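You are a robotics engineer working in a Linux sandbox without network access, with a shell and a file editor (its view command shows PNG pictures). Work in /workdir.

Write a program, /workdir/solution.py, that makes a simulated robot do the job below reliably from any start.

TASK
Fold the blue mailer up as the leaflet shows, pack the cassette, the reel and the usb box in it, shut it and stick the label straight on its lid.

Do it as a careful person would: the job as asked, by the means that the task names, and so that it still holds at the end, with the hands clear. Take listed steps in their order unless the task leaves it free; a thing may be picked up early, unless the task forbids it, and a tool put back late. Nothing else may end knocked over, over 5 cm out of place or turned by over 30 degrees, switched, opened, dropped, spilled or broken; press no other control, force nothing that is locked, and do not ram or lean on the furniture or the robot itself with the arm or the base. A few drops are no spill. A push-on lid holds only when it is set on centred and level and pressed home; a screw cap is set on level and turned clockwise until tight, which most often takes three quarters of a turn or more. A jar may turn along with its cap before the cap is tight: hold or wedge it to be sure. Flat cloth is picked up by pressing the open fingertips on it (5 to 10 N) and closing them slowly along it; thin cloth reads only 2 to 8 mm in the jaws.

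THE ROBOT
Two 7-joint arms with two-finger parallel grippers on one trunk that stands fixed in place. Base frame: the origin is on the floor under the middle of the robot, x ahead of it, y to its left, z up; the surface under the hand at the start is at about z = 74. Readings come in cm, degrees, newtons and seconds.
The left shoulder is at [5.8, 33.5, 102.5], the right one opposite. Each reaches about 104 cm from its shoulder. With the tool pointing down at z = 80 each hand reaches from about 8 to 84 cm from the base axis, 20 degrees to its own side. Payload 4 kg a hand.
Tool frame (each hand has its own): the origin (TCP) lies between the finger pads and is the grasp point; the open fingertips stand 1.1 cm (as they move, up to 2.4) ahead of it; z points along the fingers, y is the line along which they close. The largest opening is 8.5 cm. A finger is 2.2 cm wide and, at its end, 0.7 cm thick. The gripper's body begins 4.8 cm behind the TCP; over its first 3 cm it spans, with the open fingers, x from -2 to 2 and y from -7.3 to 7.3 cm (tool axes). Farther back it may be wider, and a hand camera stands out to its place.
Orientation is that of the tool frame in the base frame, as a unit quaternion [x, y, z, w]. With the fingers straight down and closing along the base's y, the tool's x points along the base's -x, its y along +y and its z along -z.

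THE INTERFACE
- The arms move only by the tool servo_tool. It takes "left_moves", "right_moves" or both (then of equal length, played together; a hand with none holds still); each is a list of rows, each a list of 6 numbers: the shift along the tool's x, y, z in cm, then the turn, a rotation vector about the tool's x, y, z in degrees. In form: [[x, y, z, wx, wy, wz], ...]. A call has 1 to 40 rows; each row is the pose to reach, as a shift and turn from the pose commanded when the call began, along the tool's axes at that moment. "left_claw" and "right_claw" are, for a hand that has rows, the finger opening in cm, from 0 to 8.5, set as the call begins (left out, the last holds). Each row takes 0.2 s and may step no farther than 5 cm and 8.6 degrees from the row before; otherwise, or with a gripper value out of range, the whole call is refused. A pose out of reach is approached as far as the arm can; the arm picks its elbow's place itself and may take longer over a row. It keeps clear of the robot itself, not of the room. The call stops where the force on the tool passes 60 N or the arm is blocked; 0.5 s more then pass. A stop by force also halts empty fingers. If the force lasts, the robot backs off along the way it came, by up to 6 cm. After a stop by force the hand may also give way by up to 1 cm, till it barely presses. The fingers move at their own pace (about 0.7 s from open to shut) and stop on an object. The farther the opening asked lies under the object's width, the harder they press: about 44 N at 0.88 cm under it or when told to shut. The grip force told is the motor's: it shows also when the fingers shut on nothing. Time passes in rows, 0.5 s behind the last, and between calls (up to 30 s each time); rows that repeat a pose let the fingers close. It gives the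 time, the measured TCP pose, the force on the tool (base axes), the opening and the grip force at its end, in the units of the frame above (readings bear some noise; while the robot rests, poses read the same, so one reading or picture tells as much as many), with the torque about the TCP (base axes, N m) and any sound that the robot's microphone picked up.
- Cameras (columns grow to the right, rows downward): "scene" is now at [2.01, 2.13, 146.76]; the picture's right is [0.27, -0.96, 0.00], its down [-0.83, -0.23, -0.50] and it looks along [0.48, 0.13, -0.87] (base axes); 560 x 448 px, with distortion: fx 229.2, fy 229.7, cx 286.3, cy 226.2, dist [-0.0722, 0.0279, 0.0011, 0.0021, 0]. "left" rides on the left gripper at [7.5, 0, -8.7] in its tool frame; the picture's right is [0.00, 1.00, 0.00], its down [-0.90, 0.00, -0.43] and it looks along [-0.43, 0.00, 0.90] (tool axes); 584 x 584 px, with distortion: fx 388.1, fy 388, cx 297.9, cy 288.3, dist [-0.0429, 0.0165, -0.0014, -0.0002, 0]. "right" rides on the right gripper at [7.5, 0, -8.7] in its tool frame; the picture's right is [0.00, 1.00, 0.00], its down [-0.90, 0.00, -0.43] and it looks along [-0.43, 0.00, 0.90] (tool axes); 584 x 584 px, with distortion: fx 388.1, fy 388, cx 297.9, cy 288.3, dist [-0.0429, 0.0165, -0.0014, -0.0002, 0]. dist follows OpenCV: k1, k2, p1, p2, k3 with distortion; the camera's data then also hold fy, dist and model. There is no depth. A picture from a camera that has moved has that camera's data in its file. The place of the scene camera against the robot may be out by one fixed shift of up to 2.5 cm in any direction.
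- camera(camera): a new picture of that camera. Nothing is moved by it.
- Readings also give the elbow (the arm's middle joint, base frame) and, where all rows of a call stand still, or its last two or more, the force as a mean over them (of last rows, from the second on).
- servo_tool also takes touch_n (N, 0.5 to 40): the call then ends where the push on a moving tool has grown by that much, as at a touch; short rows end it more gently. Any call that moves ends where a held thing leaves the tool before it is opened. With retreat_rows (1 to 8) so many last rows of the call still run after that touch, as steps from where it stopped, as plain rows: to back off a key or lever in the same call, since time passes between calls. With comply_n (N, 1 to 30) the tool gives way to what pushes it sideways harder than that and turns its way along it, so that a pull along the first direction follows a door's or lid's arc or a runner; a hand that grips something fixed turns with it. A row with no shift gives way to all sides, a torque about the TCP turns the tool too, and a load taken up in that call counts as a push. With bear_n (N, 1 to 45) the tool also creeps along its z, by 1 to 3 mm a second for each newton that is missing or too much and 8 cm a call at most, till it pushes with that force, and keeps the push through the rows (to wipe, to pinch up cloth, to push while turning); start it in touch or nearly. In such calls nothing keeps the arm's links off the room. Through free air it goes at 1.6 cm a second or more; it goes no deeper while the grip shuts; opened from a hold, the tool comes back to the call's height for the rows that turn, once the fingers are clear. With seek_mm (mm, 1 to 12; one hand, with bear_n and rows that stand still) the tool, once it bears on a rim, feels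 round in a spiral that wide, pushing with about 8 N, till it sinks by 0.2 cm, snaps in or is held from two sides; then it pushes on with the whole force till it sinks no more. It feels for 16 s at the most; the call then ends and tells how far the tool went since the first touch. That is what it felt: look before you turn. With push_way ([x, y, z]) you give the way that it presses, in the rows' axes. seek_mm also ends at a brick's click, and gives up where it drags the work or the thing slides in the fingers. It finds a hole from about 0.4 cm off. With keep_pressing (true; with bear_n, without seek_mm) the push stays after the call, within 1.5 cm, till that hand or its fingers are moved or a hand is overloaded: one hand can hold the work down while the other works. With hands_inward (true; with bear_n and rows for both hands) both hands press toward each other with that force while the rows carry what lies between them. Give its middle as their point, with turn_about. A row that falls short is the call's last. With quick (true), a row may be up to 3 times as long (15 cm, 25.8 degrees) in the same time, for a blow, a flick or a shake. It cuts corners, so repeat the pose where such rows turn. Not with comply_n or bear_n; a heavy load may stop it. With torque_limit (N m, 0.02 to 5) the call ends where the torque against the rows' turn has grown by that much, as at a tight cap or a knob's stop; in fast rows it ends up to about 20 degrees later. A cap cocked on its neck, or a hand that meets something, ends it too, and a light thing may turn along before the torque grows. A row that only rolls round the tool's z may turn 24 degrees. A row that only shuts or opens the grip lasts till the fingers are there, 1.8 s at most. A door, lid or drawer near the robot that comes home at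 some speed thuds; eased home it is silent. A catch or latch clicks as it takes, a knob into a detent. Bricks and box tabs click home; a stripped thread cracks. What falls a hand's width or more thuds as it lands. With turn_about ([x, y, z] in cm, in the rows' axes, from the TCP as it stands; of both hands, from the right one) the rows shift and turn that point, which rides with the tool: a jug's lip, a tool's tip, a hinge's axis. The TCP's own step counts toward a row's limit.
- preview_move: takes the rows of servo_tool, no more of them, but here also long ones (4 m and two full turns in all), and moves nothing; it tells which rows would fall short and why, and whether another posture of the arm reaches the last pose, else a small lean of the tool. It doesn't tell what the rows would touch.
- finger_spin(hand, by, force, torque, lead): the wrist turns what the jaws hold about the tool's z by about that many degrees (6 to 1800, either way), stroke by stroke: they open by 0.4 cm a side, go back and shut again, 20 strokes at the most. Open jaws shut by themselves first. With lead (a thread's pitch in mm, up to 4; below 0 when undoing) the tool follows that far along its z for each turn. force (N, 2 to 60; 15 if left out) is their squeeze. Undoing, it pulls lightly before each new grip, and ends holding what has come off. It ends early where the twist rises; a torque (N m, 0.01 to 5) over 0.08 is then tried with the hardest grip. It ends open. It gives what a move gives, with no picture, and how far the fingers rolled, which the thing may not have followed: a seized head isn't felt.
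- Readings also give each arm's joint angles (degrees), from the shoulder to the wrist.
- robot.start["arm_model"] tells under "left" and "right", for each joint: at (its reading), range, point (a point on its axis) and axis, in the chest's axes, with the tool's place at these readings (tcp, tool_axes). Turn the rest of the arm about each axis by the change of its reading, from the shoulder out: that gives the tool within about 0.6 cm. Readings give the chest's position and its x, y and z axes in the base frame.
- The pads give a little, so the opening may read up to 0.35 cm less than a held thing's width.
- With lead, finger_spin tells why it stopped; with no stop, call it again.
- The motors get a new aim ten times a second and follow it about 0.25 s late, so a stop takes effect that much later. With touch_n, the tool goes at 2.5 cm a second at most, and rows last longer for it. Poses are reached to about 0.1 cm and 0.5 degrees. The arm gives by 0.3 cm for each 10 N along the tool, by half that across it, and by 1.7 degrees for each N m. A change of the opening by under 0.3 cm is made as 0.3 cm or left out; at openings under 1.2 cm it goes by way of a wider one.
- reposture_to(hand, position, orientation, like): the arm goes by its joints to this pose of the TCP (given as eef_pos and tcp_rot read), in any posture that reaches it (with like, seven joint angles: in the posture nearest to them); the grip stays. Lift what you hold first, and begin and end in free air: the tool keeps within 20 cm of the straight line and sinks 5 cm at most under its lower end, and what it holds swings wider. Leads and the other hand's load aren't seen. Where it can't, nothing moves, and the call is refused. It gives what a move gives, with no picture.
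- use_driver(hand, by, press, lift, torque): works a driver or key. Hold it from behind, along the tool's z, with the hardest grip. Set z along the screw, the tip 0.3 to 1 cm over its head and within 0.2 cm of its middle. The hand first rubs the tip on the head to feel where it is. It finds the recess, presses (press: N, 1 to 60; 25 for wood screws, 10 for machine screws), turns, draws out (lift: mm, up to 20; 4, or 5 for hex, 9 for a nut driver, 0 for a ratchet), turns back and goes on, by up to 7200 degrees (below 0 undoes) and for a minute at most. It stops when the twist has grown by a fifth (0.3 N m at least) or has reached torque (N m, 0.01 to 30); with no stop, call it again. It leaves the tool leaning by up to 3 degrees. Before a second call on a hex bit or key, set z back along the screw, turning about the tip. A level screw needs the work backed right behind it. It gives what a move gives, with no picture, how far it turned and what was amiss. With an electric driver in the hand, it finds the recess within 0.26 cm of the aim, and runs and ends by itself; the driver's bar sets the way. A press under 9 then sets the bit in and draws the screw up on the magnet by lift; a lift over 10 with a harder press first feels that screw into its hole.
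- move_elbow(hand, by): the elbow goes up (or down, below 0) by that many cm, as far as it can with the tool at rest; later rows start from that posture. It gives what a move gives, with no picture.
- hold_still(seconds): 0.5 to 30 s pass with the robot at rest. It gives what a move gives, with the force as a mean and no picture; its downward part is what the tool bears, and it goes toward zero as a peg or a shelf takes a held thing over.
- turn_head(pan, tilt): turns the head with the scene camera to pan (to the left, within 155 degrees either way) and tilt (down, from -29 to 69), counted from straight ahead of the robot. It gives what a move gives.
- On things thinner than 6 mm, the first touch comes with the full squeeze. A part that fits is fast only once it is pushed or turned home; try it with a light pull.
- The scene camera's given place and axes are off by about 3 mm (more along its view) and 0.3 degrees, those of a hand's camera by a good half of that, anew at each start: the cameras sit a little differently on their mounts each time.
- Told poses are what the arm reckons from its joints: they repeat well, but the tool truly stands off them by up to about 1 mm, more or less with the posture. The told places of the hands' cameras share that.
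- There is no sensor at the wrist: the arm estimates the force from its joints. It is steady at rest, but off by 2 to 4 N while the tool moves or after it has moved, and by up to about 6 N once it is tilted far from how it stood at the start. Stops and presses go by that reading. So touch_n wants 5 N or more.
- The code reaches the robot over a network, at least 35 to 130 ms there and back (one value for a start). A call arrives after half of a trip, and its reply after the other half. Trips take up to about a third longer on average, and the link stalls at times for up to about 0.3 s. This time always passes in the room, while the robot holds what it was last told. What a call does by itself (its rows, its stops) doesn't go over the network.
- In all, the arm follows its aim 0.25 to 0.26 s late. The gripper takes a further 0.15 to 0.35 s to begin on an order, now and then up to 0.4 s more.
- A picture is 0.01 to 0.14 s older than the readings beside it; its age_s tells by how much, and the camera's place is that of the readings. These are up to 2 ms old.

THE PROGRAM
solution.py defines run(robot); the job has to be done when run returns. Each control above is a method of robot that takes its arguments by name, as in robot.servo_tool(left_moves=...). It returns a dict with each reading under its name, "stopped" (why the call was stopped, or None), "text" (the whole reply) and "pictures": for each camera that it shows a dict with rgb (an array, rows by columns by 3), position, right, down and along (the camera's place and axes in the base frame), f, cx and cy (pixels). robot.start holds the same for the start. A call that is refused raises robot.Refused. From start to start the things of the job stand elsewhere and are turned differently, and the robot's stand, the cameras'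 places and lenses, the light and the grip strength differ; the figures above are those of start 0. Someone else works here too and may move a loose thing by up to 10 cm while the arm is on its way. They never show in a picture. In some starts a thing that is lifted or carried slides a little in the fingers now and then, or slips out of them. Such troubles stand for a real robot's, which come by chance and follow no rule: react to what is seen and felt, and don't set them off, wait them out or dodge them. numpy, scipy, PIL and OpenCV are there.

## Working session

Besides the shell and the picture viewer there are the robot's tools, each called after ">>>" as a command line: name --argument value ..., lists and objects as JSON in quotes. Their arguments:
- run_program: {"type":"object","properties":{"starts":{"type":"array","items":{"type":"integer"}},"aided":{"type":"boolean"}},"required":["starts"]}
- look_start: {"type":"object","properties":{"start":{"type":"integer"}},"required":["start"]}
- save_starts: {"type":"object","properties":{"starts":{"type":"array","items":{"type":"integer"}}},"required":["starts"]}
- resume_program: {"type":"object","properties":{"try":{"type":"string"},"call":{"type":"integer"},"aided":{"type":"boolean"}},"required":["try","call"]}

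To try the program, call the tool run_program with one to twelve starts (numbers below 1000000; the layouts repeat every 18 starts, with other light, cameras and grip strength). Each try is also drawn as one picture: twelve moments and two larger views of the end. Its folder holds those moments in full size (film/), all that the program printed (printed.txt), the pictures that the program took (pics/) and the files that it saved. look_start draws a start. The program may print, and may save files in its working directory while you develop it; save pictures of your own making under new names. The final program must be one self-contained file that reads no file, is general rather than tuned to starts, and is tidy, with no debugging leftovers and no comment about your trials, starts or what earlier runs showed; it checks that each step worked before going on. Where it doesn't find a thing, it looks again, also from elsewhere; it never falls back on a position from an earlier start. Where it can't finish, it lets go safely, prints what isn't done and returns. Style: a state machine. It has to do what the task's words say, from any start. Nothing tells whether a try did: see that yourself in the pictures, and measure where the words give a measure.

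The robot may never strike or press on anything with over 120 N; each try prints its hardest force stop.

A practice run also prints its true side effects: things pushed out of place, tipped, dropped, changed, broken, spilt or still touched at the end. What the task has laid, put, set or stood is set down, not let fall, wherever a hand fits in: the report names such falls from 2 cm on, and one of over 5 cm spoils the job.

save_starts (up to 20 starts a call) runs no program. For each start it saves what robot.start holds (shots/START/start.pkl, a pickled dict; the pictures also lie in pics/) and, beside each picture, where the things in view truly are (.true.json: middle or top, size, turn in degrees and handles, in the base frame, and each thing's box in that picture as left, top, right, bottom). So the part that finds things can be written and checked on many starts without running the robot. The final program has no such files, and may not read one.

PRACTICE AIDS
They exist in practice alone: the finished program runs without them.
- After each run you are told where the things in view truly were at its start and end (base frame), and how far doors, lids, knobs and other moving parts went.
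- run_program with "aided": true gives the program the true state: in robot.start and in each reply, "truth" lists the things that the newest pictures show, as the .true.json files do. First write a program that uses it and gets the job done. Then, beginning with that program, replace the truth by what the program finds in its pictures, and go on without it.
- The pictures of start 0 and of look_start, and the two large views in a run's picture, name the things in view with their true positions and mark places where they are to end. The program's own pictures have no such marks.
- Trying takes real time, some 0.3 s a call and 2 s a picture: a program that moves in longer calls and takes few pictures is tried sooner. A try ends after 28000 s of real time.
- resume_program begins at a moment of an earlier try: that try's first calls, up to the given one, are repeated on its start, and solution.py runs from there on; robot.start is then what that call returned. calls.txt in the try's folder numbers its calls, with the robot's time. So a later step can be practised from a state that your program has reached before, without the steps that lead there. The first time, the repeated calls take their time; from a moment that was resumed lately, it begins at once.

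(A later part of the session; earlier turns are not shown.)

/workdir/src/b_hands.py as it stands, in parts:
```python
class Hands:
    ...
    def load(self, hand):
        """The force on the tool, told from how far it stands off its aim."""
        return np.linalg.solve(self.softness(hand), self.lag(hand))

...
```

```bash
cd /workdir/src; sed -n 1,290p h_job.py
```

```text
class Job(Worker):
    """The states. Each checks on the last look whether its step is done and then names the next; else it does the step and looks."""

    def survey(self):
        """find the mailer, the table and the label"""
        b = self.hands
        b.last.update(b.robot.turn_head(pan=3, tilt=58))
        self.go_home()
        scene = self.view('scene')
        M = search_mailer(scene, Mailer(50, 0, 0), np.arange(26, 76, 2.0), np.arange(-36, 32, 2.0), range(0, 360, 8), 1.6)
        M = search_mailer(scene, M, M.x + np.arange(-2, 2.1, 0.5), M.y + np.arange(-2, 2.1, 0.5), M.yaw + np.arange(-6, 7, 2), 0.6)
        rough, _ = fit_mailer([scene], M, {})
        views = []
        for hand, s in SIDE.items():
            for camera in 180, 90 * s:
                b.go(hand, viewing(hand, rough.point(*PIVOT), 35, (-6, -6 * s), camera), rest=1)
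                views.append(self.view(hand))
            b.go(hand, b.raised(hand, 32), HOME[hand])
        M = search_mailer(views[0], rough, rough.x + np.arange(-4, 4.1, 0.5), rough.y + np.arange(-4, 4.1, 0.5), [rough.yaw], 0.6)
        M, _ = fit_mailer(views, M, {})
        self.trims['scene'][:3] += scene.axes.T @ vec(M.x - rough.x, M.y - rough.y, 0)
        for _ in range(2):
            M, share = fit_mailer([scene] + views, M, {}, calibrate=True)
        if share < 0.7:
            raise Failed('the flat mailer was not found')
        self.mailer, self.table = M, Table(scene, M)
        self.places = self.table.places()
        return self.arrange,

    def arrange(self):
        """clear the items away and turn the blank square to the robot"""
        if len(self.items) < len(ITEMS):
            self.find_items()
            return self.arrange,
        goal = self.places[0]
        path, hit = plan_slide(self.mailer, goal, self.table, self.items) if self.off_place(goal, 1.0) else (pivot_of(self.mailer)[None], [])
        hit += [name for name, item in self.items.items() if work_gaps((mailer_at(path[-1]), self.places[1]), rim_of(name, *item)).min() < 0]
        if hit:
            self.park(hit[0], path)
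        elif len(path) > 1:
            self.slide(path)
        else:
            return self.open_up,
        return self.arrange,

    def park(self, name, path):
        b = self.hands
        solids = self.solids(name)
        grasp = best_grasp(name, *self.items[name], solids) or (0, 4, 0)
        for middle, yaw in parking_places(name, path, (mailer_at(path[-1]), self.places[1]), self.table, self.items)[:3000:6]:
            camera = best_grasp(name, middle, yaw, solids, grasp[1:2], (0,), 15)
            if camera:
                break
        else:
            raise Failed(f'there is no free place for the {name}')
        pitch, extra = self.take(name)
        p, R = holding(middle, camera[0], pitch, 0, name)
        start = b.aim['right']
        b.go('right', (start[0] + 3.5 * UP, start[1]), self.beside(start, 4), self.beside((p, R), 4), (p + 3.5 * UP, R), (p + (1 + extra) * UP, R), step=3)
        self.set_down((p + extra * UP, R))
        b.go('right', (p - 12 * R[:, 2], R))
        self.items[name] = middle, yaw
        self.go_home()
        self.scene = self.view('scene')

    def slide(self, path):
        """Moves the flat blank along as much of the path as the hands reach, caged by a fingertip in two opposite nooks."""
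        b = self.hands
        count, nook = stroke(path)

        def fingers(hand, pivot, z, out=0.0):
            M, at = mailer_at(pivot), SIDE[hand] * nook
            return M.tip_at(*(at + out * np.sign(at))[:2], z, M.tool(0, 0, -90 * np.sign(at[1])))
        first, last = path[0], path[count - 1]
        b.both(*[[b.raised(h, 22), fingers(h, first, 22, 0.8), fingers(h, first, 1.5, 0.8), fingers(h, first, 0.4, 0.8), fingers(h, first, -0.2, 0.8)] for h in SIDE], (0, 0), rest=2)
        z = {hand: self.floor(hand) + 0.04 for hand in SIDE}
        b.both(*[[fingers(h, first, z[h], 0.8)] + [fingers(h, pivot, z[h]) for pivot in path[:count]] for h in SIDE], step=10, rest=1)
        b.both(*[[fingers(h, last, z[h], 0.5), fingers(h, last, 3, 0.5), fingers(h, last, 18)] for h in SIDE])
        self.mailer = mailer_at(last)
        self.look()

    def open_up(self):
        """get the lid and the front wall off the table"""
        b, M = self.hands, self.mailer
        if M.folds['back'] > 6 and M.folds['front'] > 12:
            return self.back_wall,
        far, near, R = M.tool(8, 0, 90), M.tool(0, 0), M.tool(0, -ramp(M.x, (43, 47), (22, 30)))
        b.both([M.tip_at(-6, -13, 15, near), M.tip_at(-3.5, -14.2, 2, near)], [M.tip_at(14, 6, 20, far), M.tip_at(3, 9, 8, far)])
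        self.hold('right', 3, 9, far, 26, (0, -4))
        flat = M.folded({'front': 0, 'back': 0})
        self.pry('left', lambda a: flat.folded({'base': a}).edge_push('front', -3.5, -12.12, (1, 0), near, 0.05), M.way(0, 1), 12, (3, 8, 14, 20, 26, 31, 36, 42))
        arc = lambda a: flat.folded({'front': a}).edge_push('front', -3.5, -12.12, (1, 0), R, 2.0)
        b.go('left', M.tip_at(-3.5, -12, 12, near), M.tip_at(-3.5, -15, 11, near), M.tip_at(-3.5, -15, 4, R), M.tip_at(-3.5, -14, 0.2, R), arc(28), step=3)
        self.let_go('right', M.tip_at(3, 9, 4, far), M.tip_at(4, 0, 4, far))
        self.hold('right', 4, 0, far)
        b.go('left', *map(arc, (35, 42, 52)), rest=3)
        b.go('left', arc(38), M.tip_at(-3.5, -16, 3, R), M.tip_at(-6, -15, 10, R))
        self.let_go('right', M.tip_at(6, 0, 12, far))
        self.look({'front': 21, 'back': 11})
        return self.open_up,

    def behind_lid(self, hand):
        """The way from beside the box to behind its standing lid."""
        M, s = self.mailer, SIDE[hand]
        return [M.tip_at(22 * s, 0, 17, M.tool(30 * s, 0, -90 - 90 * s)), M.tip_at(22 * s, 8, 15, M.tool(40 * s, 10, 90)), M.tip_at(19 * s, 16, 14, M.tool(55 * s, 20, 90))]

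    def back_wall(self):
        """fold the back wall up"""
        b, M = self.hands, self.mailer
        now = M.folds['back']
        if now > 80:
            return self.front_wall,
        tilt = ramp(self.table.far - M.x, (30, 37), (-28, -5))

        def raise_lid(a):
            R = M.tool(ramp(a, (20, 70), (40, 50)), ramp(a, (20, 80), (tilt, 16)), 90)
            return M.folded({'back': a, 'lid': 0, 'tuck': 0}).edge_push('tuck', 7.8, 24.5, (0, 1), R, 2.0)

        def push_lid(a, height=5.4):
            R = M.tool(ramp(a, (112, 140), (50, 15)), ramp(a, (90, 120, 140), (20, 8, 12)), 90)
            return M.folded({'back': a, 'lid': -max(0, a - 128) * 1.1}).face_push('back', ramp(a, (112, 140), (6.5, 3.5)), 5.65 + height, R)
        holder = M.tool(-10, -41)
        if now < 50:
            start = raise_lid(now - 3)
            b.go('right', M.tip_at(17, 12, 20, start[1]), (start[0] + M.way(5, 0, 8), start[1]), (start[0] + M.way(5, 0, 0), start[1]))
            sweep = [*map(raise_lid, np.arange(now - 3, 81, 6)), push_lid(86, 17), push_lid(90, 13)]
        else:
            b.go('right', *self.behind_lid('right'))
            sweep = [push_lid(now - 25, 13), push_lid(now, 13), push_lid(90, 13)]
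        self.hold('left', -4, -3.3, holder, via=[M.tip_at(-6, -4, 9, holder), M.tip_at(-4, -3.3, 4, holder)])
        b.go('right', *sweep, push_lid(94, 10), push_lid(102, 9), push_lid(110, 7), *map(push_lid, (116, 124, 132, 140, 148, 156, 165)))
        b.wait(3)
        b.go('right', push_lid(171), push_lid(177))
        b.wait(9)
        p, R = push_lid(78, 9)
        b.go('right', *map(push_lid, (165, 150, 135, 120)), push_lid(105, 6), push_lid(92, 7), (p, R), (p + M.way(3, 5, 2), R), *self.behind_lid('right')[::-1])
        self.let_go('left', M.tip_at(-4, -3.3, 4, holder), M.tip_at(-8, -5, 12, holder))
        self.look({'back': 88, 'lid': -20, 'left back ear': -20, 'right back ear': -20})
        return self.back_wall,

    def front_wall(self):
        """fold the front wall up"""
        b, M = self.hands, self.mailer
        now = M.folds['front']
        if now > 80:
            return self.ear, 'left', 'front'
        holder, low = M.tool(16, -14), M.tool(0, -18)
        self.hold('right', 4.2, 2.4, holder, 25, via=[M.tip_at(6, -2, 14, holder), M.tip_at(4.2, 2, 3, holder)])

        def arc(a):
            return M.folded({'front': a}).edge_push('front', -6.3, -12.12, (1, 0), M.tool(-ramp(a, (30, 90), (0, 10)), -ramp(a, (90, 125), (18, 5))), 1.4)
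        b.go('left', M.tip_at(-8, -14.5, 12, low), M.tip_at(-6, -14.5, 5, low), M.tip_at(-6, -14.5, 0.2 + now / 20 * (now > 35), low), *map(arc, np.linspace(now + 2, 165, 15)))
        b.wait(3)
        b.go('left', arc(171))
        b.wait(6)
        b.go('left', *map(arc, (160, 150, 135, 115, 95, 75)), M.tip_at(-6, -12, 8, low), M.tip_at(-14, -10, 14, low))
        self.let_go('right', M.tip_at(4.2, 1.5, 6, holder), M.tip_at(7, -2, 14, holder))
        self.look({'front': 88, 'left front ear': -40, 'right front ear': -40, 'left back ear': -40, 'right back ear': -40})
        return self.front_wall,

    def ear(self, hand, wall):
        """fold the ears in"""
        b, M, s = self.hands, self.mailer, SIDE[hand]
        ear = f'{hand} {wall} ear'
        now = M.folds[ear]
        if now > 76:
            return (self.ear, hand, 'back') if wall == 'front' else (self.ear, 'right', 'front') if hand == 'left' else (self.square, 'right')

        def arc(a, gap=0.0):
            if wall == 'back':
                R, y = M.tool(s * ramp(a, (30, 90, 150), (45, 30, 22)), ramp(a, (-45, 0, 60, 150), (-6, -6, -10, -14))), 8.4
            else:
                R, y = M.tool(s * ramp(a, (0, 90), (8, 20)), ramp(a, (100, 150), (0, 6))), -8.4
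            return M.folded({ear: a}).face_push(ear, s * ramp(a, (20, 60), (13.2, 12.8)), y, R, gap)
        self.hold_tray(other(hand))
        p, R = arc(now, 1.5)
        b.go(hand, M.tip_at(20 * s, -2, 14, R), (p + M.way(6 * s, 0, 6), R), (p + M.way(3 * s, 0, 0), R), (p, R), *map(arc, np.arange(now + 6, 148, 13)), arc(154))
        b.wait(5)
        b.go(hand, *map(arc, (140, 125, 105, 85, 70)), M.tip_at(16 * s, 0, 4, M.tool(30 * s, -5)), M.tip_at(18 * s, -3, 14, M.tool(30 * s, -5)))
        self.leave_tray(other(hand))
        self.look({ear: 89, wall: 82})
        return self.ear, hand, wall

    def square(self, side):
        """stand the front and back walls square"""
        b, M = self.hands, self.mailer
        if min(M.folds['back'], M.folds['front']) > 87.5:
            return self.pry_side, side
        self.hold_tray('left')
        if M.folds['back'] <= 89:
            R = M.tool(55, 22, 90)
            push = lambda a, gap=0.0: M.folded({'back': 81 + a / 3, 'lid': -21 + a}).face_push('lid', 6, 20, R, gap)
            clear = M.face_push('lid', 6, 20, R, 2)
            b.go('right', *self.behind_lid('right'), clear, push(10), push(18), push(26), rest=3)
            b.go('right', push(15), push(0, 2), *self.behind_lid('right')[::-1])
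        if M.folds['front'] <= 89:
            R = M.tool(28, -4)
            push = lambda a, gap=0.0: M.folded({'front': a}).face_push('front', 7.6, -10.9, R, gap)
            b.go('right', M.tip_at(18, -7, 14, R), M.tip_at(14, -9, 8, R), push(M.folds['front'] - 3, 1.5), push(85), push(93), rest=2)
            b.go('right', push(80, 1.5), M.tip_at(16, -8, 10, R))
        self.leave_tray('left')
        self.look({'back': 91, 'front': 91, 'lid': -9})
        return self.square, side

    def pry_side(self, hand):
        """get a side wall off the table"""
        b, M, s = self.hands, self.mailer, SIDE[hand]
        outer, top, inner = (f'{hand} {name}' for name in ('outer', 'top', 'inner'))
        if M.point(22.7 * s, 0, 0, inner)[2] > TABLE + 1.4:
            return self.raise_side, hand
        self.hold_tray(other(hand))
        R = M.tool(0, 0, 90 + 90 * s)
        b.go(hand, M.tip_at(23 * s, -3, 15, M.tool(0, 0)), M.tip_at(24.5 * s, 0, 10, M.tool(0, 0, -90 - 45 * s)), M.tip_at(24.5 * s, 0, 3, R))
        self.pry(hand, lambda g: M.folded({outer: 0, top: g / 2, inner: g / 2}).edge_push(inner, 22.7 * s, 0, (0, s), R, 0.05), M.way(-s, 0), 11, (5, 12, 20, 28, 36, 44, 52))
        b.go(hand, M.tip_at(25 * s, 0, 6, R), M.tip_at(23 * s, -3, 14, M.tool(0, 0)))
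        self.leave_tray(other(hand))
        self.look({top: 4, inner: 16})
        return self.pry_side, hand

    def raise_side(self, hand):
        """fold a side wall up"""
        b, M, s = self.hands, self.mailer, SIDE[hand]
        outer, top, inner = (f'{hand} {name}' for name in ('outer', 'top', 'inner'))
        if M.folds[outer] > 25:
            return self.roll_side, hand

        def up(a, overlap=2.0):
            return M.folded({outer: a, top: a / 6, inner: 18 + min(a / 2, 15)}).edge_push(inner, 22.7 * s, 0, (0, s), M.tool(s * ramp(a, (10, 60), (35, 50)), 0), overlap)
        self.hold_tray(other(hand))
        R = up(0)[1]
        b.go(hand, M.tip_at(25 * s, 0, 14, R), M.tip_at(25 * s, 0, 5, R), M.tip_at(24 * s, 0, 0.25, R), up(0, 1.4), up(4, 1.5), up(9, 1.7), *map(up, range(16, 73, 8)), rest=5)
        b.go(hand, up(55), up(38), M.tip_at(22 * s, 0, 8, M.tool(55 * s, 0)), M.tip_at(22 * s, -2, 15, M.tool(40 * s, 0)))
        self.leave_tray(other(hand))
        self.look({outer: 37, top: 4, inner: 18})
        return self.raise_side, hand

    def roll_side(self, hand):
        """roll an inner wall over till its tabs click"""
        b, M, s = self.hands, self.mailer, SIDE[hand]
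        outer, top, inner = (f'{hand} {name}' for name in ('outer', 'top', 'inner'))
        if M.folds[outer] > 82 and M.folds[top] + M.folds[inner] > 168:
            return (self.make_room,) if hand == 'right' else (self.pack,)
        bent = lambda a, g: M.folded({outer: a, top: min(g / 2, 42), inner: g - min(g / 2, 42)})

        def push(a, g, gap=0.0):
            R = turn(M.way(0, 1), 55 * s) @ M.tool(0, -10)
            y = np.sign(R[:, 1] @ M.way(-s, 0)) * (3.6 + ramp(a + g, (120, 145), (0.7, 0)))
            return bent(a, g).face_push(inner, 21.2 * s, 2.2, R, gap, tip=vec(0, y, tip_length(7.2)))

        def pinch(g, height, tilt):
            S = bent(90, g)
            span = S.point(21.2 * s, 0, 0, inner) - S.point((9.32 + height) * s, 0, 0, outer)
            lean = math.degrees(math.atan2(max(span[2], 0), span @ M.way(-s, 0))) if g < 150 else 0
            R = turn(M.way(0, 1), s * lean) @ M.tool(0, -tilt)
            w = abs(span @ R[:, 1])
            return S.face_push(outer, (9.32 + height) * s, 2.2, R, tip=vec(0, np.sign(R[:, 1] @ M.way(s, 0)) * w / 2, tip_length(w))), w
        self.hold_tray(other(hand))
        now = M.folds[outer], M.folds[top] + M.folds[inner]
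        p, R = push(*now, 2)
        b.go(hand, (p + M.way(2 * s, -2, 10), R), (p + M.way(0.7 * s, 0, 3), R), claw=7.2)
        b.go(hand, (p, R), *[push(a, g) for a, g in (now, (48, 30), (60, 40), (74, 48), (87, 55)) if a >= min(now[0], 87)])
        for g, height, tilt in (65, 4.2, 10), (80, 4.2, 10), (95, 4.2, 10), (110, 4.2, 10), (125, 4.0, 14), (140, 3.2, 22), (155, 2.7, 33), (168, 2.4, 33):
            pose, w = pinch(g, height, tilt)
            b.go(hand, pose, claw=w, rest=1)
            if g == 95:
                self.leave_tray(other(hand))
        (p, R), _ = pinch(180, 2.2, 33)
        p = p + M.way(-0.2 * s, 0)
        b.go(hand, (p, R), claw=1.3, rest=3)
        down = lambda z, force: b.pushing(hand, (vec(p[0], p[1], TABLE + z), R), -force * UP)
        b.heard = ''
        for _ in range(5):
            b.go(hand, down(3.5, 8), down(3.45, 18), rest=2)
            b.go(hand, b.aim[hand], claw=0, rest=4)
            b.go(hand, down(3.45, 5), claw=1.6, rest=3)
            b.go(hand, down(3.4, 15), down(3.28, 28), rest=4)
            if 'click' in b.heard:
                break
        b.go(hand, (p, R), claw=2.5, rest=3)
        b.go(hand, (p - 8 * R[:, 2] + 2 * UP, R), (p - 8 * R[:, 2] + M.way(8 * s, 0, 8), R))
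        self.look({outer: 90, top: 92, inner: 88})
        return self.roll_side, hand

    def make_room(self):
        """move the tray so that the left hand gets at its side"""
        if not self.off_place(self.places[1], 1.6):
            return self.square, 'left'
        self.shift('right', self.places[1].folded(self.mailer.folds))
```

```bash
cd /workdir/src; sed -n 290,520p h_job.py; cat x_dev.py mk.sh sub.py
```

```text
        self.shift('right', self.places[1].folded(self.mailer.folds))
        return self.make_room,

    def pack(self):
        """pack the cassette, the reel and the usb box"""
        b, M = self.hands, self.mailer
        todo = [name for name in PACKING if name not in self.packed]
        if not todo:
            return self.tuck,
        name = todo[0]
        if name not in self.items or not self.scene:
            self.find_items()
            return self.pack,
        x, layer = PACKING[name]
        pitch, extra = self.take(name)
        middle = M.point(x, 0.35, CARD + (layer + 1) * ITEM_HEIGHT + extra)
        p, R = holding(middle, M.yaw - 90, pitch, 0, name)
        start, over = b.aim['right'], (vec(*p[:2], TABLE + 12) + M.way(0, -pitch / 12), R)
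        b.go('right', (start[0] + 3.5 * UP, start[1]), self.beside(start, 4), self.beside(over, 5), self.beside(over, 9.6), over, (p + 1.5 * UP, R), step=3)
        self.set_down((p, R))
        self.packed.append(name)
        if name == 'usb box':
            R = M.tool(0, -4)
            b.go('right', M.tip_at(x, 0.35, 3.2, R))
            b.go('right', M.tip_at(1.2, 0.35, 3.2, R), claw=0, rest=3)
            b.go('right', M.tip_at(1.2, 0.35, 1, R), M.tip_at(-1.7, 0.35, 1, R), M.tip_at(-0.7, 0.35, 1, R), step=1.5)
        b.go('right', (b.aim['right'][0] - 9 * R[:, 2], R))
        self.look()
        return self.pack,

    def tuck(self):
        """fold the lid's tuck flap"""
        b, M = self.hands, self.mailer
        now = M.folds['tuck']
        if now > 52:
            return self.wing, 'right'

        def pinch(a, out=0.0):
            S = M.folded({'tuck': a})
            P = S.frame('tuck')[0]
            R = facing(-P[:, 0] * math.cos(0.4) - P[:, 1] * math.sin(0.4), P[:, 1])
            return S.point(5.2, 25.3, CARD / 2, 'tuck') - (tip_length(0.3) + out) * R[:, 2], R
        self.grip_wall('left')
        b.go('right', M.tip_at(18, 2, 20, M.tool(40, 0, 180)), pinch(now, 6), pinch(now), claw=3.5)
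        b.go('right', pinch(now), claw=0, rest=3)
        b.go('right', *map(pinch, np.arange(now + 7, 110, 7)), pinch(110))
        b.wait(5)
        b.go('right', *map(pinch, np.linspace(110, 68, 6)))
        b.go('right', pinch(68), claw=2.5, rest=3)
        b.go('right', pinch(68, 6), pinch(68, 11))
        self.leave_wall('left')
        self.look({'tuck': 64})
        return self.tuck,

    def wing(self, hand):
        """fold the lid's wings"""
        b, M, s = self.hands, self.mailer, SIDE[hand]
        wing = f'{hand} wing'
        now = M.folds[wing]
        if now > 92:
            return (self.wing, 'left') if hand == 'right' else (self.shut,)
        out, up, front = (M.frame('lid')[0] * (s, 1, 1)).T
        R = facing(-0.857 * out - 0.214 * front - 0.469 * up, up)
        y = np.sign(R[:, 1] @ front)

        def sweep(a, reach, w, gap=0.0):
            S = M.folded({wing: a})
            n = R.T @ S.frame(wing)[0][:, 2]
            return S.face_push(wing, (8.18 + reach) * s, 18.2, R, gap + 1.1 * abs(n[0]), tip=vec(0, y * (w / 2 + 0.7 * (n[1] * y > 0)), tip_length(w)))
        away = lambda p: (p + 12 * out + 9 * front + 3 * UP, M.tool(40 * s, 0, 90 + 90 * s))
        self.grip_wall(other(hand))
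        p, _ = sweep(now, 4.6, 5.6, 2.5 if now < 45 else 1)
        b.go(hand, away(p), (p + 6 * out + UP, R), (p, R), claw=5.6)
        b.go(hand, *[sweep(a, ramp(a, (45, 100), (4.6, 4.2)), 5.6) for a in np.arange(now, 108, 14)], sweep(114, 4.2, 5.6))
        closing = [(128, 3.8, 4), (143, 3.4, 2.4), (158, 3.2, 1.3)]
        for a, reach, w in closing:
            b.go(hand, sweep(a, reach, w), claw=w, rest=1)
        b.wait(6)
        for a, reach, w in closing[1::-1]:
            b.go(hand, sweep(a, reach, w), claw=w)
        p, _ = sweep(90, 4.2, 5.6)
        b.go(hand, sweep(110, 4.2, 5.6), (p, R), (p + 5 * out, R), away(p), claw=5.6)
        self.leave_wall(other(hand))
        self.look({wing: 101})
        return self.wing, hand

    def shut(self):
        """shut the lid with its flaps inside"""
        b, M = self.hands, self.mailer
        now = M.folds['lid']
        if now + M.folds['back'] > 177:
            return self.fetch_label,

        def straddle(lid, up=0.0):
            S = M.folded({'lid': lid, 'tuck': ramp(lid, (35, 53), (107, 123))})
            R = M.tool(0, -ramp(lid, (-12, 30, 60), (-7, 8, 22)), 180)
            across = R[:, 1] * np.sign(R[:, 1] @ M.way(0, -1))
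            back, fore = S.frame('lid')[0], S.frame('tuck')[0]
            a, c = (S.point(0, 23.06, CARD / 2, 'lid') - P[:, 2] * CARD / 2 for P in (back, fore))
            down = np.linalg.lstsq(np.array([back[:, 1], fore[:, 1]]).T, 4.7 * across - (c - a), rcond=None)[0][0]
            return a - down * back[:, 1] + across * 4.7 / 2 - (tip_length(4.7) + up) * R[:, 2], R

        def push(lid, w):
            R = M.tool(0, -ramp(lid, (65, 85), (22, 0)), 180)
            return M.folded({'lid': lid}).face_push('lid', 0, 19.4, R, tip=vec(0, np.sign(R[:, 1] @ M.way(0, 1)) * w / 2, tip_length(w)))
        R = M.tool(-38, 24, 90)
        stop = lambda gap, z=2.5: (M.point(0, 5.8 + gap, z) - R @ corner(R, M.way(0, -1)), R)
        around = [M.tip_at(-20, 0, 20, M.tool(-25, 0, 0)), M.tip_at(-15, 10, 17, M.tool(-35, 15, 70)), M.tip_at(-7, 11, 9, R), stop(3.5, 4), stop(1.5)]
        p, Rp = straddle(now - 3, 5.5)
        b.go('right', (p + M.way(14, -3, 2), M.tool(15, 0, 180)), (p, Rp), straddle(now - 3, 3), claw=4.7)
        b.go('right', straddle(now - 3), step=1)
        b.go('right', *map(straddle, np.arange(now + 2, 33, 5)), straddle(max(now, 35)))
        b.go('left', *around)
        b.go('left', stop(-0.1), step=1, rest=1)
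        for lid in 41, 49, 54, 58, 62, 66:
            b.go('right', straddle(lid))
        b.go('right', push(66, 5.8), claw=5.8, rest=2)
        b.go('right', push(69, 5.8), push(72, 5.8))
        b.go('right', push(72, 7), claw=7, rest=2)
        b.go('right', *[push(lid, 7) for lid in (76, 80, 83, 86, 90, 92)], b.pushing('right', push(92, 7), -10 * UP), rest=1)
        b.wait(6)
        p, Rp = push(90, 7)
        b.go('right', (p + 5 * UP, Rp), (p + M.way(10, 0, 12), Rp))
        b.go('left', *around[::-1])
        self.look({'lid': 90, 'tuck': 88})
        return self.shut,

    def by_feeder(self):
        return label_grip(vec(48, max(self.mailer.y + 8, 0), TABLE + 19), -85, self.skew)

    def fetch_label(self):
        """take the label off the feeder"""
        b = self.hands
        self.go_home()
        found = self.table.label_place(self.view('scene')) or self.table.label
        if not found:
            raise Failed('the label was not found')
        b.go('left', viewing('left', found[0], 34, (0, -8), -135), rest=1)
        middle, yaw, score = fit_slab([self.view('left')], LABEL, 0, found[0], 3, found[1] + np.arange(-15, 16, 5))
        if score < 0.45:
            raise Failed('the label was not seen on the feeder')
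        self.skew = float(np.clip(-100 - yaw, -8, 0))
        grip = lambda up, out=0.0: label_grip(middle + up * UP, yaw, self.skew, out=out)
        b.both([b.raised('left', 32), HOME['left']], [self.by_feeder(), grip(10, 4.5), grip(0.4, 4.5)], (0, 2.6))
        b.go('right', grip(0.4), step=2, rest=1)
        b.go('right', grip(0.7), claw=0, rest=5)
        b.go('right', grip(8), step=0.7)
        b.go('right', grip(10), self.by_feeder(), step=2, rest=1)
        if fit_slab([self.view('scene')], LABEL, 0, middle, 0.6, [yaw])[2] > 0.3:
            raise Failed('the label stayed on the feeder')
        return self.lay_label,

    def label_on_lid(self):
        """Where the left hand's camera sees the label on the lid, against where it belongs: shift, turn and score."""
        M = self.mailer
        middle, yaw, score = fit_slab([self.view('left')], LABEL, 0, M.point(*LABEL_AT), 2.4, M.yaw + np.arange(-20, 21, 4))
        return middle - M.point(*LABEL_AT), yaw - M.yaw, score

    def lay_label(self):
        """lay the label straight on the lid"""
        b, M = self.hands, self.mailer
        middle, yaw = M.point(*LABEL_AT), M.yaw
        grip = lambda up, roll=0.0, out=0.0: label_grip(middle + (0.9 + up) * UP, yaw, self.skew, roll, out)
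        eye = viewing('left', middle, 26, (-6, 10), -120)
        b.both([eye], [grip(9), grip(9, 20)], step=3, rest=3)
        for _ in range(3):
            b.go('right', grip(6, 20), step=2)
            b.go('right', grip(1, 20), grip(0.4, 10), grip(0), step=0.6, rest=2)
            off, turned, score = self.label_on_lid()
            if score < 0.3 or (np.linalg.norm(off) < 0.35 and abs(turned) < 2):
                break
            b.go('right', grip(1, 20), grip(6, 20), step=1)
            middle, yaw = middle - off, yaw - turned
        R = M.tool(-20, 5, 0)
        on = M.tip_at(1, 0.5, LABEL_AT[2], R)
        b.go('left', (on[0] + 8 * UP, R), (on[0] + 2 * UP, R))
        b.go('left', on, b.pushing('left', on, -8 * UP), step=1, rest=2)
        b.go('right', grip(0.6), claw=1.2, rest=4)
        b.go('right', grip(0.6, 0, 5), step=0.7)
        b.go('right', grip(10, 0, 8))
        self.let_go('left', (on[0] + 10 * UP, R))
        self.look()
        return self.rub_label,

    def rub_label(self):
        """rub the label down"""
        b, M = self.hands, self.mailer
        left, right, (x, _, z) = M.tool(-35, 0), M.tool(35, 0), LABEL_AT
        on = M.tip_at(-6, 0, z, left)
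        b.go('left', (on[0] + 5 * UP, left), (on[0] + UP, left), b.pushing('left', on, -14 * UP), step=2, rest=1)
        for y in 0, 1.8, -1.8, 3.5, -3.5:
            start, end = (M.tip_at(x + dx, y, z, right) for dx in (-4.3, 4.6))
            b.go('right', (start[0] + 2 * UP, right), start, *[b.pushing('right', pose, -7 * UP) for pose in (start, start, end, end)], (end[0] + 2 * UP, right), step=1.2)
        b.go('right', b.raised('right', 16))
        self.let_go('left', (on[0] + 10 * UP, left))
        self.look({'lid': 90})
        b.go('left', viewing('left', M.point(*LABEL_AT), 26, (-6, 10), -120), rest=1)
        off, turned, score = self.label_on_lid()
        self.go_home()
        if score < 0.3 or np.linalg.norm(off) > 1 or abs(turned) > 5:
            print('Not done: the label does not lie straight in its place on the lid.')
        return None


def run(robot):
    job = Job(robot)
    state, visits = (job.survey,), Counter()
    while state:
        step, *args = state
        visits[state] += 1
        if visits[state] > (14 if step in (job.arrange, job.pack) else 5):
            print(f'Not done: {step.__doc__}, and all that comes after it.')
            return
        try:
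            state = step(*args)
        except (Failed, robot.Refused) as trouble:
            print(f'Trying to {step.__doc__}: {trouble}')
            job.back_off()
            if job.mailer:
                job.look()


# ---- experiment helpers (truth based)
import time
NAMES = {'back wall': 'back', 'front wall': 'front', 'lid': 'lid', 'tuck flap': 'tuck'}
for _h in SIDE:
    NAMES.update({f'{_h} outer wall': f'{_h} outer', f'{_h} wall top': f'{_h} top', f'{_h} inner wall': f'{_h} inner',
                  f'{_h} back ear': f'{_h} back ear', f'{_h} front ear': f'{_h} front ear', f'{_h} lid wing': f'{_h} wing'})
PIV = {'back': (0, 5.65), 'front': (0, -5.65), 'left outer': (-9.32, 0), 'right outer': (9.32, 0)}
def tr(b):
    return {NAMES.get(t['name'].replace('blue mailer ', ''), t['name']): t for t in b.last['truth']}
def true_box(b, old=None):
    T = tr(b); m = T['blue mailer']
    src = []; dst = []
    for n, q in PIV.items():
        if n in T: src.append(q); dst.append(T[n]['pivot'][:2])
    folds = dict(old.folds) if old else {}
    folds.update({n: t['now'] for n, t in T.items() if n in PANELS and 'now' in t})
    src.append((0, 0)); dst.append(m['centre'][:2])
    src = np.array(src, float); dst = np.array(dst, float)
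    s = src - src.mean(0); d = dst - dst.mean(0); a0 = math.radians(m['yaw'])
    a = math.atan2((s[:, 0] * d[:, 1] - s[:, 1] * d[:, 0]).sum() + 60 * math.sin(a0), (s * d).sum() + 60 * math.cos(a0))
    c = dst.mean(0) - turn(UP, math.degrees(a))[:2, :2] @ src.mean(0)
    return Mailer(c[0], c[1], math.degrees(a), folds)
def short(n): return ''.join(w[0] for w in n.split()).upper() if ' ' in n else n
def show(b, tag):
    if 'truth' not in b.last: print(tag); return
    T = tr(b); m = T.get('blue mailer', {})
    s = ' '.join(f"{short(n)}={t['now']:.0f}" for n, t in sorted(T.items()) if 'now' in t and abs(t['now']) > 0.6 and (not ONLY or n in ONLY))
    f = ' '.join(f"{h[0]}F{np.round(b.force(h)).astype(int).tolist()}L{np.round(b.load(h)).astype(int).tolist()}".replace(' ', '') for h in SIDE)
    snd = [l for l in b.last['text'].split('\n') if 'sound' in l or 'heard' in l or 'short' in l or 'click' in l]
    for h in SIDE: LOG.append((h, b.last[h + '_joint angles'], b.lag(h), b.force(h), b.last[h + '_torque']))
    M = true_box(b) if m else Mailer(0, 0, 0)
    print(f"{b.last.get('time_s', 0):.0f} {tag}: {s} | {M.x:.1f},{M.y:.1f},{M.yaw:.1f} t{m.get('tilt')} | {f} {snd or ''}")
LOG = []
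def savelog():
    import pickle; pickle.dump(LOG, open('log.pkl', 'wb'))
def resync(b):
    for h in SIDE:
        F = b.force(h)
        if np.linalg.norm(F) > 9:
            b.aim[h] = b.aim[h][0] - b.softness(h) @ F, b.aim[h][1]
def free(b, hand):
    b.wait(0.5); b.aim[hand] = b.pose(hand)
ONLY = []
#!/bin/sh
# usage: mk.sh [dev file...]  (joined after the program)
cd /workdir/src && cat a_base.py b_hands.py c_mailer.py d_sight.py e_table.py f_plan.py g_body.py h_job.py "$@" > ../solution.py && python3 -m py_compile ../solution.py
def sub(f,*pairs):
    f='/workdir/src/'+f; s=open(f).read()
    for a,b in pairs:
        if isinstance(a,tuple): a=s[s.index(a[0]):s.index(a[1],s.index(a[0]))] if a[1] else s[s.index(a[0]):]
        assert a in s,(f,a)
        s=s.replace(a,b)
    open(f,'w').write(s)
```

```bash
cd /workdir/src; cat fake2.py; sed -n 1,111p fake.py; ls /workdir/dev /workdir/runs | head -120
```

```text
"""Runs the whole state machine on a kinematic stand-in: python3 fake2.py LAYOUT [state names to report]"""
import sys, pickle, runpy, types, inspect, numpy as np
sys.path.insert(0,'/workdir/src')
from fake import *
import os; ENV=os.environ.get('ENV')
class Fake2(Fake):
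    def __init__(s,G,n):
        L=pickle.load(open('/workdir/dev/layouts.pkl','rb'))[n]; Fake.__init__(s,G,n,G['Mailer'](*L['M'])); s.L=L; T=L['T']; s.grip={'left':0,'right':0}
        s.items={k:(np.array([*T[k]['centre'][:2],T[k]['centre'][2]+.8]),T[k]['yaw']) for k in G['ITEMS']}; s.quiet=False
        s.leaf=T.get('leaflet') or dict(centre={6:[73,55,87],7:[78,50,87]}[n],yaw=-90)
    def reply(s):
        r=Fake.reply(s)
        for h in s.arm: r[h+'_elbow']=s.arm[h].fk(s.q[h])[2][3]; r[h+'_grip_force']=20
        for h in s.arm:
            if s.w[h]==0.3: r[h+'_gripper_width']=0.9
        r['text']='heard: click'; return r
    def note(s,k,v):
        if ENV and not (k[1] in ('FENCE','FEEDER','LEAFLET','UNREACHED','near','far','joint','pole','table','reel','usb box','cassette') or (s.M.folds['lid']>80 and k[0]!='hands' and s.pose['right'][0][1]>s.M.y)): return
        Fake.note(s,k,v)
    def turn_head(s,**k): return {}
    def reposture_to(s,hand,position,orientation,like):
        s.pose[hand]=np.array(position),Rot.from_quat(orientation).as_matrix(); s.q[hand]=s.arm[hand].ik(*s.pose[hand],np.radians(like))[0]; return s.reply()
    def extra(s,h,W,names):
        G=s.G; t=s.L['table']; T=s.L['T']; out={}
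        def box(c,yaw,half): d=abs((W-c)@G['turn'](G['UP'],yaw))-half; return np.linalg.norm(d.clip(0),axis=1)+np.minimum(d.max(1),0)
        out['FENCE']=box(np.array([t['far']+1,t['right']+100,74]),0,np.array([1,100,11.3]))
        out['FEEDER']=box(np.array(T['label feeder']['centre']),T['label feeder']['yaw'],np.array([6,5.9,3.75]))
        P=(W-[*s.leaf['centre'][:2],74])@G['turn'](G['UP'],s.leaf['yaw']); u=unit([11.65,27.5]); a=(P[:,1]+9.65)*u[0]+P[:,2]*u[1]; n=(P[:,1]+9.65)*u[1]-P[:,2]*u[0]
        d=abs(np.c_[P[:,0],a-15,n-1.5])-[21,15,1.5]; out['LEAFLET']=np.linalg.norm(d.clip(0),axis=1)+np.minimum(d.max(1),0)
        for k,(m,yaw) in s.job.items.items(): out[k]=box(m-[0,0,.8],yaw,np.array([*G['ITEMS'][k].max(0),.8]))+(0.8 if k=='reel' else 0)
        for k,d in out.items(): i=d.argmin(); s.note((h,k,names[i].replace('pad','tip')),d[i])
def main(n,only):
    G=runpy.run_path('/workdir/solution.py')['Job'].survey.__globals__; f=Fake2(G,n); Mailer=G['Mailer']; Job=G['Job']; Hands=G['Hands']
    for name in('tip_at','face_push','edge_push'):
        def wrapf(fn):
            def g(self,*a,**k):
                r=fn(self,*a,**k); f.states[tuple(np.round(r[0],2))]=self; return r
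            return g
        setattr(Mailer,name,wrapf(getattr(Mailer,name)))
    old=Hands.pushing
    def pushing(self,hand,pose,force):
        r=old(self,hand,pose,force); f.give[hand][tuple(np.round(r[0],2))]=r[0]-pose[0]; return r
    Hands.pushing=pushing; Hands.load=lambda self,h: -12*unit(self.aim[h][0]*[1,1,0]*0+[f.job.mailer.x,f.job.mailer.y,0]-self.aim[h][0]*[1,1,0])
    move=Hands.move
    def moved(self,*a,**k):
        fr=[x for x in inspect.stack(0) if x.function in Job.__dict__]; name=fr[0].function if fr else '?'
        f.check=not only or any(x.function in only for x in fr)
        r=move(self,*a,**k)
        sub=[x for x in inspect.stack(0) if x.function in G['Worker'].__dict__]
        if f.check: f.report(f"{name}{'>'+sub[-1].function if sub else ''}:{fr[0].lineno if fr else ''}")
        f.log={}; return r
    Hands.move=moved
    def survey(self):
        f.job=self; self.go_home(); self.mailer=f.M; t=G['Table'].__new__(G['Table']); t.__dict__.update(f.L['table']); self.table=t; t.label_place=lambda v:t.label; self.places=t.places(); return self.arrange,
    def find_items(self):
        self.go_home(); self.items={k:v for k,v in f.items.items() if k not in self.packed}; self.scene=1
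    Job.survey=survey; Job.find_items=find_items; Job.view=lambda self,c:None
    def find(views,guess,changed): f.M=guess; return guess
    look=Job.look
    def looked(self,expected=None): f.M=self.mailer.folded(expected or {}); look(self,expected)
    Job.look=looked; G['find_mailer']=find
    G['fit_item']=lambda views,name,near,reach:(*f.job.items[name],1)
    G['fit_slab']=lambda views,o,th,near,reach,yaws:(near,float(np.median(yaws)),0 if reach==0.6 else 1)
    run=G.get('real_run',G['run']); run(f); print('time',round(f.t))
if __name__=='__main__':
    for n in sys.argv[1].split(','): print('LAYOUT',n); main(int(n),sys.argv[2:])
"""Offline stand-in: checks rows, reach and clearances of a program (dev only)."""
import pickle, sys, math, numpy as np, cv2, runpy
from scipy.spatial.transform import Rotation as Rot
from scipy.spatial import cKDTree
def unit(v): v=np.asarray(v,float); return v/np.linalg.norm(v)
exec(open('/workdir/dev/kin.py').read())
def boxpts(x0,x1,y0,y1,z0,z1,d=0.8):
    g=[np.linspace(a,b,max(2,int((b-a)/d)+2)) for a,b in((x0,x1),(y0,y1),(z0,z1))]
    P=np.stack(np.meshgrid(*g,indexing='ij'),-1); m=np.ones(P.shape[:3],bool); m[1:-1,1:-1,1:-1]=False
    return P[m]
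_c={}
def cloud(w):
    w=round(w,1)
    if w in _c: return _c[w]
    tip=math.sqrt(5.715**2-(w/2-0.53)**2)-3.3; out={}
    yk,zk=np.interp(w,[0,4,8.5],[6.2,6.7,7.4]),np.interp(w,[0,4,8.5],[-6.1,-7,-8.8])
    for s,n in((1,'+'),(-1,'-')):
        out['pad'+n]=boxpts(-1.1,1.1,w/2,w/2+.75,tip-3.7,tip,0.5)*[1,s,1]
        line=[(w/2+1,tip-3.6),(w/2+2.7,tip-4.1),(w/2+3.1,tip-4.6),(yk,zk+.4),(yk-.5,zk-.6),(3.9,-8.8)]
        L=np.vstack([np.linspace(a,b,7) for a,b in zip(line,line[1:])])
        inner=np.linspace((w/2+.5,tip-3.6),(1.3,-7),7)
        out['link'+n]=np.vstack([[(x,s*y,z) for y,z in L for x in(-1.4,0,1.4)],[(x,s*y,z) for y,z in inner for x in(-2,0,2)]])
    out['palm']=np.vstack([boxpts(-1.8,1.8,-2,2,-6,-4.7),boxpts(-1.8,1.8,-3.8,3.8,-9.5,-7.5)])
    out['body']=np.array([(3.9*math.cos(a),3.9*math.sin(a),z) for a in np.linspace(0,6.28,25) for z in np.arange(-9.7,-30,-1.0)])
    out['cam']=boxpts(6.7,10.2,-1.6,1.6,-11.5,-8); out['vis']=boxpts(3,8.5,-4.5,4.5,-17,-13.5); out['box']=boxpts(-5.2,-3.9,-2,2,-12,-8)
    u=np.random.RandomState(0).randn(300,3); out['wrist']=6*u/np.linalg.norm(u,axis=1)[:,None]+[0,0,-31]
    names=np.concatenate([[k]*len(v) for k,v in out.items()]); _c[w]=np.vstack(list(out.values())),names
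    return _c[w]
def poly_dist(P,poly):
    a=poly; b=np.roll(poly,-1,0); e=b-a; d=P[:,None,:2]-a; t=np.clip((d*e).sum(-1)/(e*e).sum(-1),0,1)
    dist=np.linalg.norm(d-t[...,None]*e,axis=-1).min(1); cr=e[:,0]*d[...,1]-e[:,1]*d[...,0]
    inside=(cr>=0).all(1)|(cr<=0).all(1); dz=np.abs(P[:,2]-.15)-.15
    return np.where(inside,dz,np.hypot(dist,np.maximum(dz,0)))
def clearance(G,M,p,R,w):
    C,names=cloud(w); W=C@R.T+p; out={}
    for n,(par,at,ax,poly) in G['PANELS'].items():
        F,t=M.frame(n); d=poly_dist((W-t)@F,poly)
        for m in (np.char.startswith(names,'pad'),~np.char.startswith(names,'pad')):
            i=np.flatnonzero(m)[d[m].argmin()]; out[n,names[i]]=d[i]
    m=~np.char.startswith(names,'pad'); i=np.flatnonzero(m)[W[m,2].argmin()]; out['table',names[i]]=W[i,2]-74
    return out
class Fake:
    class Refused(Exception): pass
    def __init__(s,G,start,M):
        s.G=G; s.start=pickle.load(open(f'/workdir/shots/{start}/start.pkl','rb')); s.M=M; s.t=0
        s.arm={h:Arm(s.start['arm_model'][h],np.array(s.start['chest position'])) for h in('left','right')}
        s.q={h:s.arm[h].q0.copy() for h in s.arm}; s.w={h:8.5 for h in s.arm}
        s.pose={h:(np.array(s.start[h+'_eef_pos']),Rot.from_quat(s.start[h+'_tcp_rot']).as_matrix()) for h in s.arm}
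        s.log={}; s.states={}; s.where={}; s.give={'left':{},'right':{}}
    def reply(s):
        r={'stopped':None,'text':'','time_s':s.t,'pictures':{}}
        for h,(p,R) in s.pose.items():
            r.update({h+'_eef_pos':p,h+'_tcp_rot':Rot.from_matrix(R).as_quat(),h+'_wrist_force':[0,0,0],h+'_gripper_width':s.w[h],h+'_joint angles':np.degrees(s.q[h]).round().tolist(),h+'_grip_force':0})
        return r
    def note(s,k,v):
        if v<s.log.get(k,1e9):
            s.log[k]=v; h=k[0] if k[0] in s.pose else 'left'; p,R=s.pose[h]; F,t=s.M.frame(); s.where[k]=np.round((p+2.39*R[:,2]-t)@F,1).tolist()
    def servo_tool(s,**a):
        base=dict(s.pose); n=len(a.get('left_moves') or a['right_moves']); s.t+=0.2*n+0.6
        for h in s.arm:
            if a.get(h+'_claw') is not None: s.w[h]=a[h+'_claw']
        for i in range(n):
            for h in s.arm:
                if h+'_moves' not in a: continue
                r=np.array(a[h+'_moves'][i]); p0,R0=base[h]; p=p0+R0@r[:3]; R=R0@Rot.from_rotvec(r[3:],degrees=True).as_matrix()
                dp=np.linalg.norm(p-s.pose[h][0]); da=np.degrees(Rot.from_matrix(R.T@s.pose[h][1]).magnitude())
                if dp>5 or da>(24 if not any(r[:5]) else 8.6): print('   ROW TOO LONG',h,dp,da)
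                s.pose[h]=p,R
                q,e=s.arm[h].ik(p,R,s.q[h],iters=4,bias=0.3); q,e=s.arm[h].ik(p,R,q); s.q[h]=q
                if e>0.01: s.note((h,'UNREACHED',''),-e)
                lim=s.arm[h].lim; m=np.degrees(np.minimum(q-lim[:,0],lim[:,1]-q)); j=m.argmin(); s.note((h,'joint',str(j+1)),m[j]/10)
                wr=p-31*R[:,2]; d=np.linalg.norm(wr-s.arm[h].pt[1]); s.note((h,'far',''),(73-d)/3); s.note((h,'near',''),(d-28)/3); s.note((h,'pole',''),(np.hypot(*wr[:2])-14)/3)
                k=tuple(np.round(p,2))
                if k in s.states: s.M=s.states[k]; s.keyed=True
                else: s.keyed=False
            W={}
            if not getattr(s,'check',True): continue
            for h in s.arm:
                p,R=s.pose[h]; p=p-s.give.get(h,{}).get(tuple(np.round(p,2)),0); W[h]=cloud(s.w[h])[0]@R.T+p
                if h+'_moves' not in a and i and not s.keyed: continue
                if p[2]<104:
                    for k,d in clearance(s.G,s.M,p,R,s.w[h]).items(): s.note((h,*k),d)
                if hasattr(s,'extra'): s.extra(h,W[h],cloud(s.w[h])[1])
            d,j=cKDTree(W['left']).query(W['right']); i=d.argmin(); s.note(('hands',cloud(s.w['left'])[1][j[i]],cloud(s.w['right'])[1][i]),d[i]-1)
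        return s.reply()
    def hold_still(s,seconds): s.t+=seconds; return s.reply()
    def camera(s,camera): return {'pictures':{camera:None}}
    def report(s,tag):
        seen=s.__dict__.setdefault('seen',{})
        items=[(k,v) for k,v in sorted(s.log.items()) if v<(-0.25 if k[2].startswith('pad') else 1.0 if k[0]=='hands' else 0.45) and abs(seen.get(k,99)-v)>0.06]
        if items: print(f'{s.t:.0f} {tag}:',', '.join(f"{k[0][0]}:{k[1]}/{k[2]} {v:.1f}{str(s.where[k]).replace(' ','') if v<0.2 else ''}" for k,v in items))
        if s.log: s.seen=s.log
        s.log={}
def main(start,x,y,yaw,folds=None,entry='run'):
    G=runpy.run_path('/workdir/solution.py'); G=G['run'].__globals__; Mailer=G['Mailer']
    f=Fake(G,start,Mailer(x,y,yaw,folds))
    for name in('tip_at','face_push','edge_push'):
        def wrapf(fn):
            def g(self,*a,**k):
                r=fn(self,*a,**k); f.states[tuple(np.round(r[0],2))]=self; return r
            return g
        setattr(Mailer,name,wrapf(getattr(Mailer,name)))
    old=G['Hands'].pushing
    def pushing(self,hand,pose,force):
        r=old(self,hand,pose,force); f.give[hand][tuple(np.round(r[0],2))]=r[0]-pose[0]; return r
    G['Hands'].pushing=pushing
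    G['FAKE']=f; G['show']=lambda b,tag: f.report(tag)
    G['true_box']=lambda b,old=None: Mailer(x,y,yaw,old.folds if old else folds)
    G[entry](f); f.report('end')
if __name__=='__main__':
    main(6,*map(float,sys.argv[1:4]),eval(sys.argv[4]) if len(sys.argv)>4 else None)
/workdir/dev:
cal.pkl
e1.py
e2.py
e3.py
e4.py
e5.py
e6.py
e7.py
geo.py
kin.py
layouts.pkl
lib0.py
libx.py
ortho.py
sheet.py
topview.py
v1.py
v2.py
v3.py
v4.py
v5.py
vlib.py

/workdir/runs:
002_start8
003_start6
004_start9
005_start9
006_start9
007_start9
008_start9
009_start9
010_start9
011_start6
012_start9
013_start9
014_start9
015_start9
016_start27
016_start45
016_start9
017_start9
018_start9
019_start9
020_start6
021_start6
022_start6
023_start6
024_start6
025_start6
026_start6
027_start6
028_start6
029_start6
030_start6
031_start6
032_start6
033_start6
034_start6
035_start6
036_start6
037_start6
038_start6
039_start6
040_start6
041_start6
042_start6
043_start6
044_start6
045_start18
045_start19
045_start20
045_start21
045_start22
045_start23
045_start24
045_start25
045_start26
045_start27
045_start28
045_start29
046_start6
```

```bash
cd /workdir; ls runs/045_start18 runs/045_start18/pics | head -40; ls runs/044_start6; python3 -c "
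import pickle
D,T,am=pickle.load(open('runs/045_start18/data.pkl','rb'))
for tag,cam,pic,last in D[:3]:
    print(tag,cam,[t['name'].replace('blue mailer ','') for t in last['truth']])
for k in list(T)[:14]: print(k, {a:b for a,b in T[k].items() if a!='name'})
"; du -sh runs
```

```text
runs/045_start18:
calls.txt
data.pkl
film
film.png
pics
printed.txt
solution.py

runs/045_start18/pics:
000_left.json
000_left.png
000_right.json
000_right.png
000_scene.json
000_scene.png
003_scene.json
003_scene.png
005_left.json
005_left.png
008_left.json
008_left.png
012_right.json
012_right.png
014_right.json
014_right.png
018_right.json
018_right.png
020_right.json
020_right.png
023_right.json
023_right.png
026_left.json
026_left.png
calls.txt
film
film.png
pics
printed.txt
solution.py
496M	runsTraceback (most recent call last):
  File "<string>", line 5, in <module>
    print(tag,cam,[t['name'].replace('blue mailer ','') for t in last['truth']])
                                                                 ~~~~^^^^^^^^^
TypeError: string indices must be integers, not 'str'
```

```bash
cd /workdir; cat dev/vlib.py; python3 -c "
import pickle
D,T,am=pickle.load(open('runs/045_start18/data.pkl','rb'))
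print([type(x) for x in D[0]]); print(D[0][3].keys() if hasattr(D[0][3],'keys') else '')
for d in D[:3]:
    print(d[0],d[1],[t['name'].replace('blue mailer ','') for t in d[3]['truth']] if not isinstance(d[3]['truth'],str) else d[3]['truth'][:300])
print(list(T))
for k in list(T)[:6]: print(k, {a:b for a,b in T[k].items() if a!='name'})
"; head -20 runs/044_start6/calls.txt | cut -c1-200
```

```text
import pickle, glob, time, sys, os
for f in ('a_base','b_hands','c_mailer','d_sight','e_table','f_plan','x_dev'):
    if os.path.exists(f'/workdir/src/{f}.py'): exec(compile(open(f'/workdir/src/{f}.py').read(), f, 'exec'))
class R_:
    def __init__(s,last): s.start=last
def hands_of(d): return Hands(R_(d['last']))
def view_of(d,trims):
    b=hands_of(d); return View(d['cam'],d['pic'],np.vstack([b.balls(h) for h in SIDE if h!=d['cam']]),trims)
def new_trims(): return {c:np.zeros(7) for c in ('scene','left','right')}
def truth_box(T):
    class B: last={'truth':list(T.values())}
    return true_box(B)
def draw(view,M,zoom=1,reach=0.35):
    im=cv2.resize(view.rgb[...,::-1].astype(np.uint8),None,fx=zoom,fy=zoom,interpolation=cv2.INTER_CUBIC); c=Contour(M,view); f,w=c.measure(reach)
    for uv,r,ww,ff in zip(c.uv,c.rim,w,f):
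        col=((0,255,0) if r else (0,255,255)) if ww>0.1 and abs(ff)<0.25 else ((0,0,255) if r else (255,0,255))
        cv2.circle(im,tuple(np.round(((uv+0.5)*zoom-0.5)*8).astype(int)),8,col,-1,cv2.LINE_AA,3)
    return im
[<class 'str'>, <class 'str'>, <class 'str'>, <class 'str'>]
1 5.0 s servo_tool
2 7.3 s servo_tool
3 8.3 s servo_tool
4 9.6 s servo_tool
5 10.6 s servo_tool
6 11.9 s servo_tool
7 14.9 s servo_tool
8 18.1 s servo_tool
9 19.8 s servo_tool
10 20.6 s servo_tool
11 21.9 s servo_tool
12 23.5 s servo_tool
13 26.5 s servo_tool
14 29.6 s servo_tool
15 30.9 s servo_tool
16 32.2 s servo_tool
17 33.8 s servo_tool
18 36.5 s servo_tool
19 37.6 s servo_tool
20 39.6 s servo_toolTraceback (most recent call last):
  File "<string>", line 4, in <module>
    print([type(x) for x in D[0]]); print(D[0][3].keys() if hasattr(D[0][3],'keys') else '')
                                                                    ~~~~^^^
KeyError: 3
```

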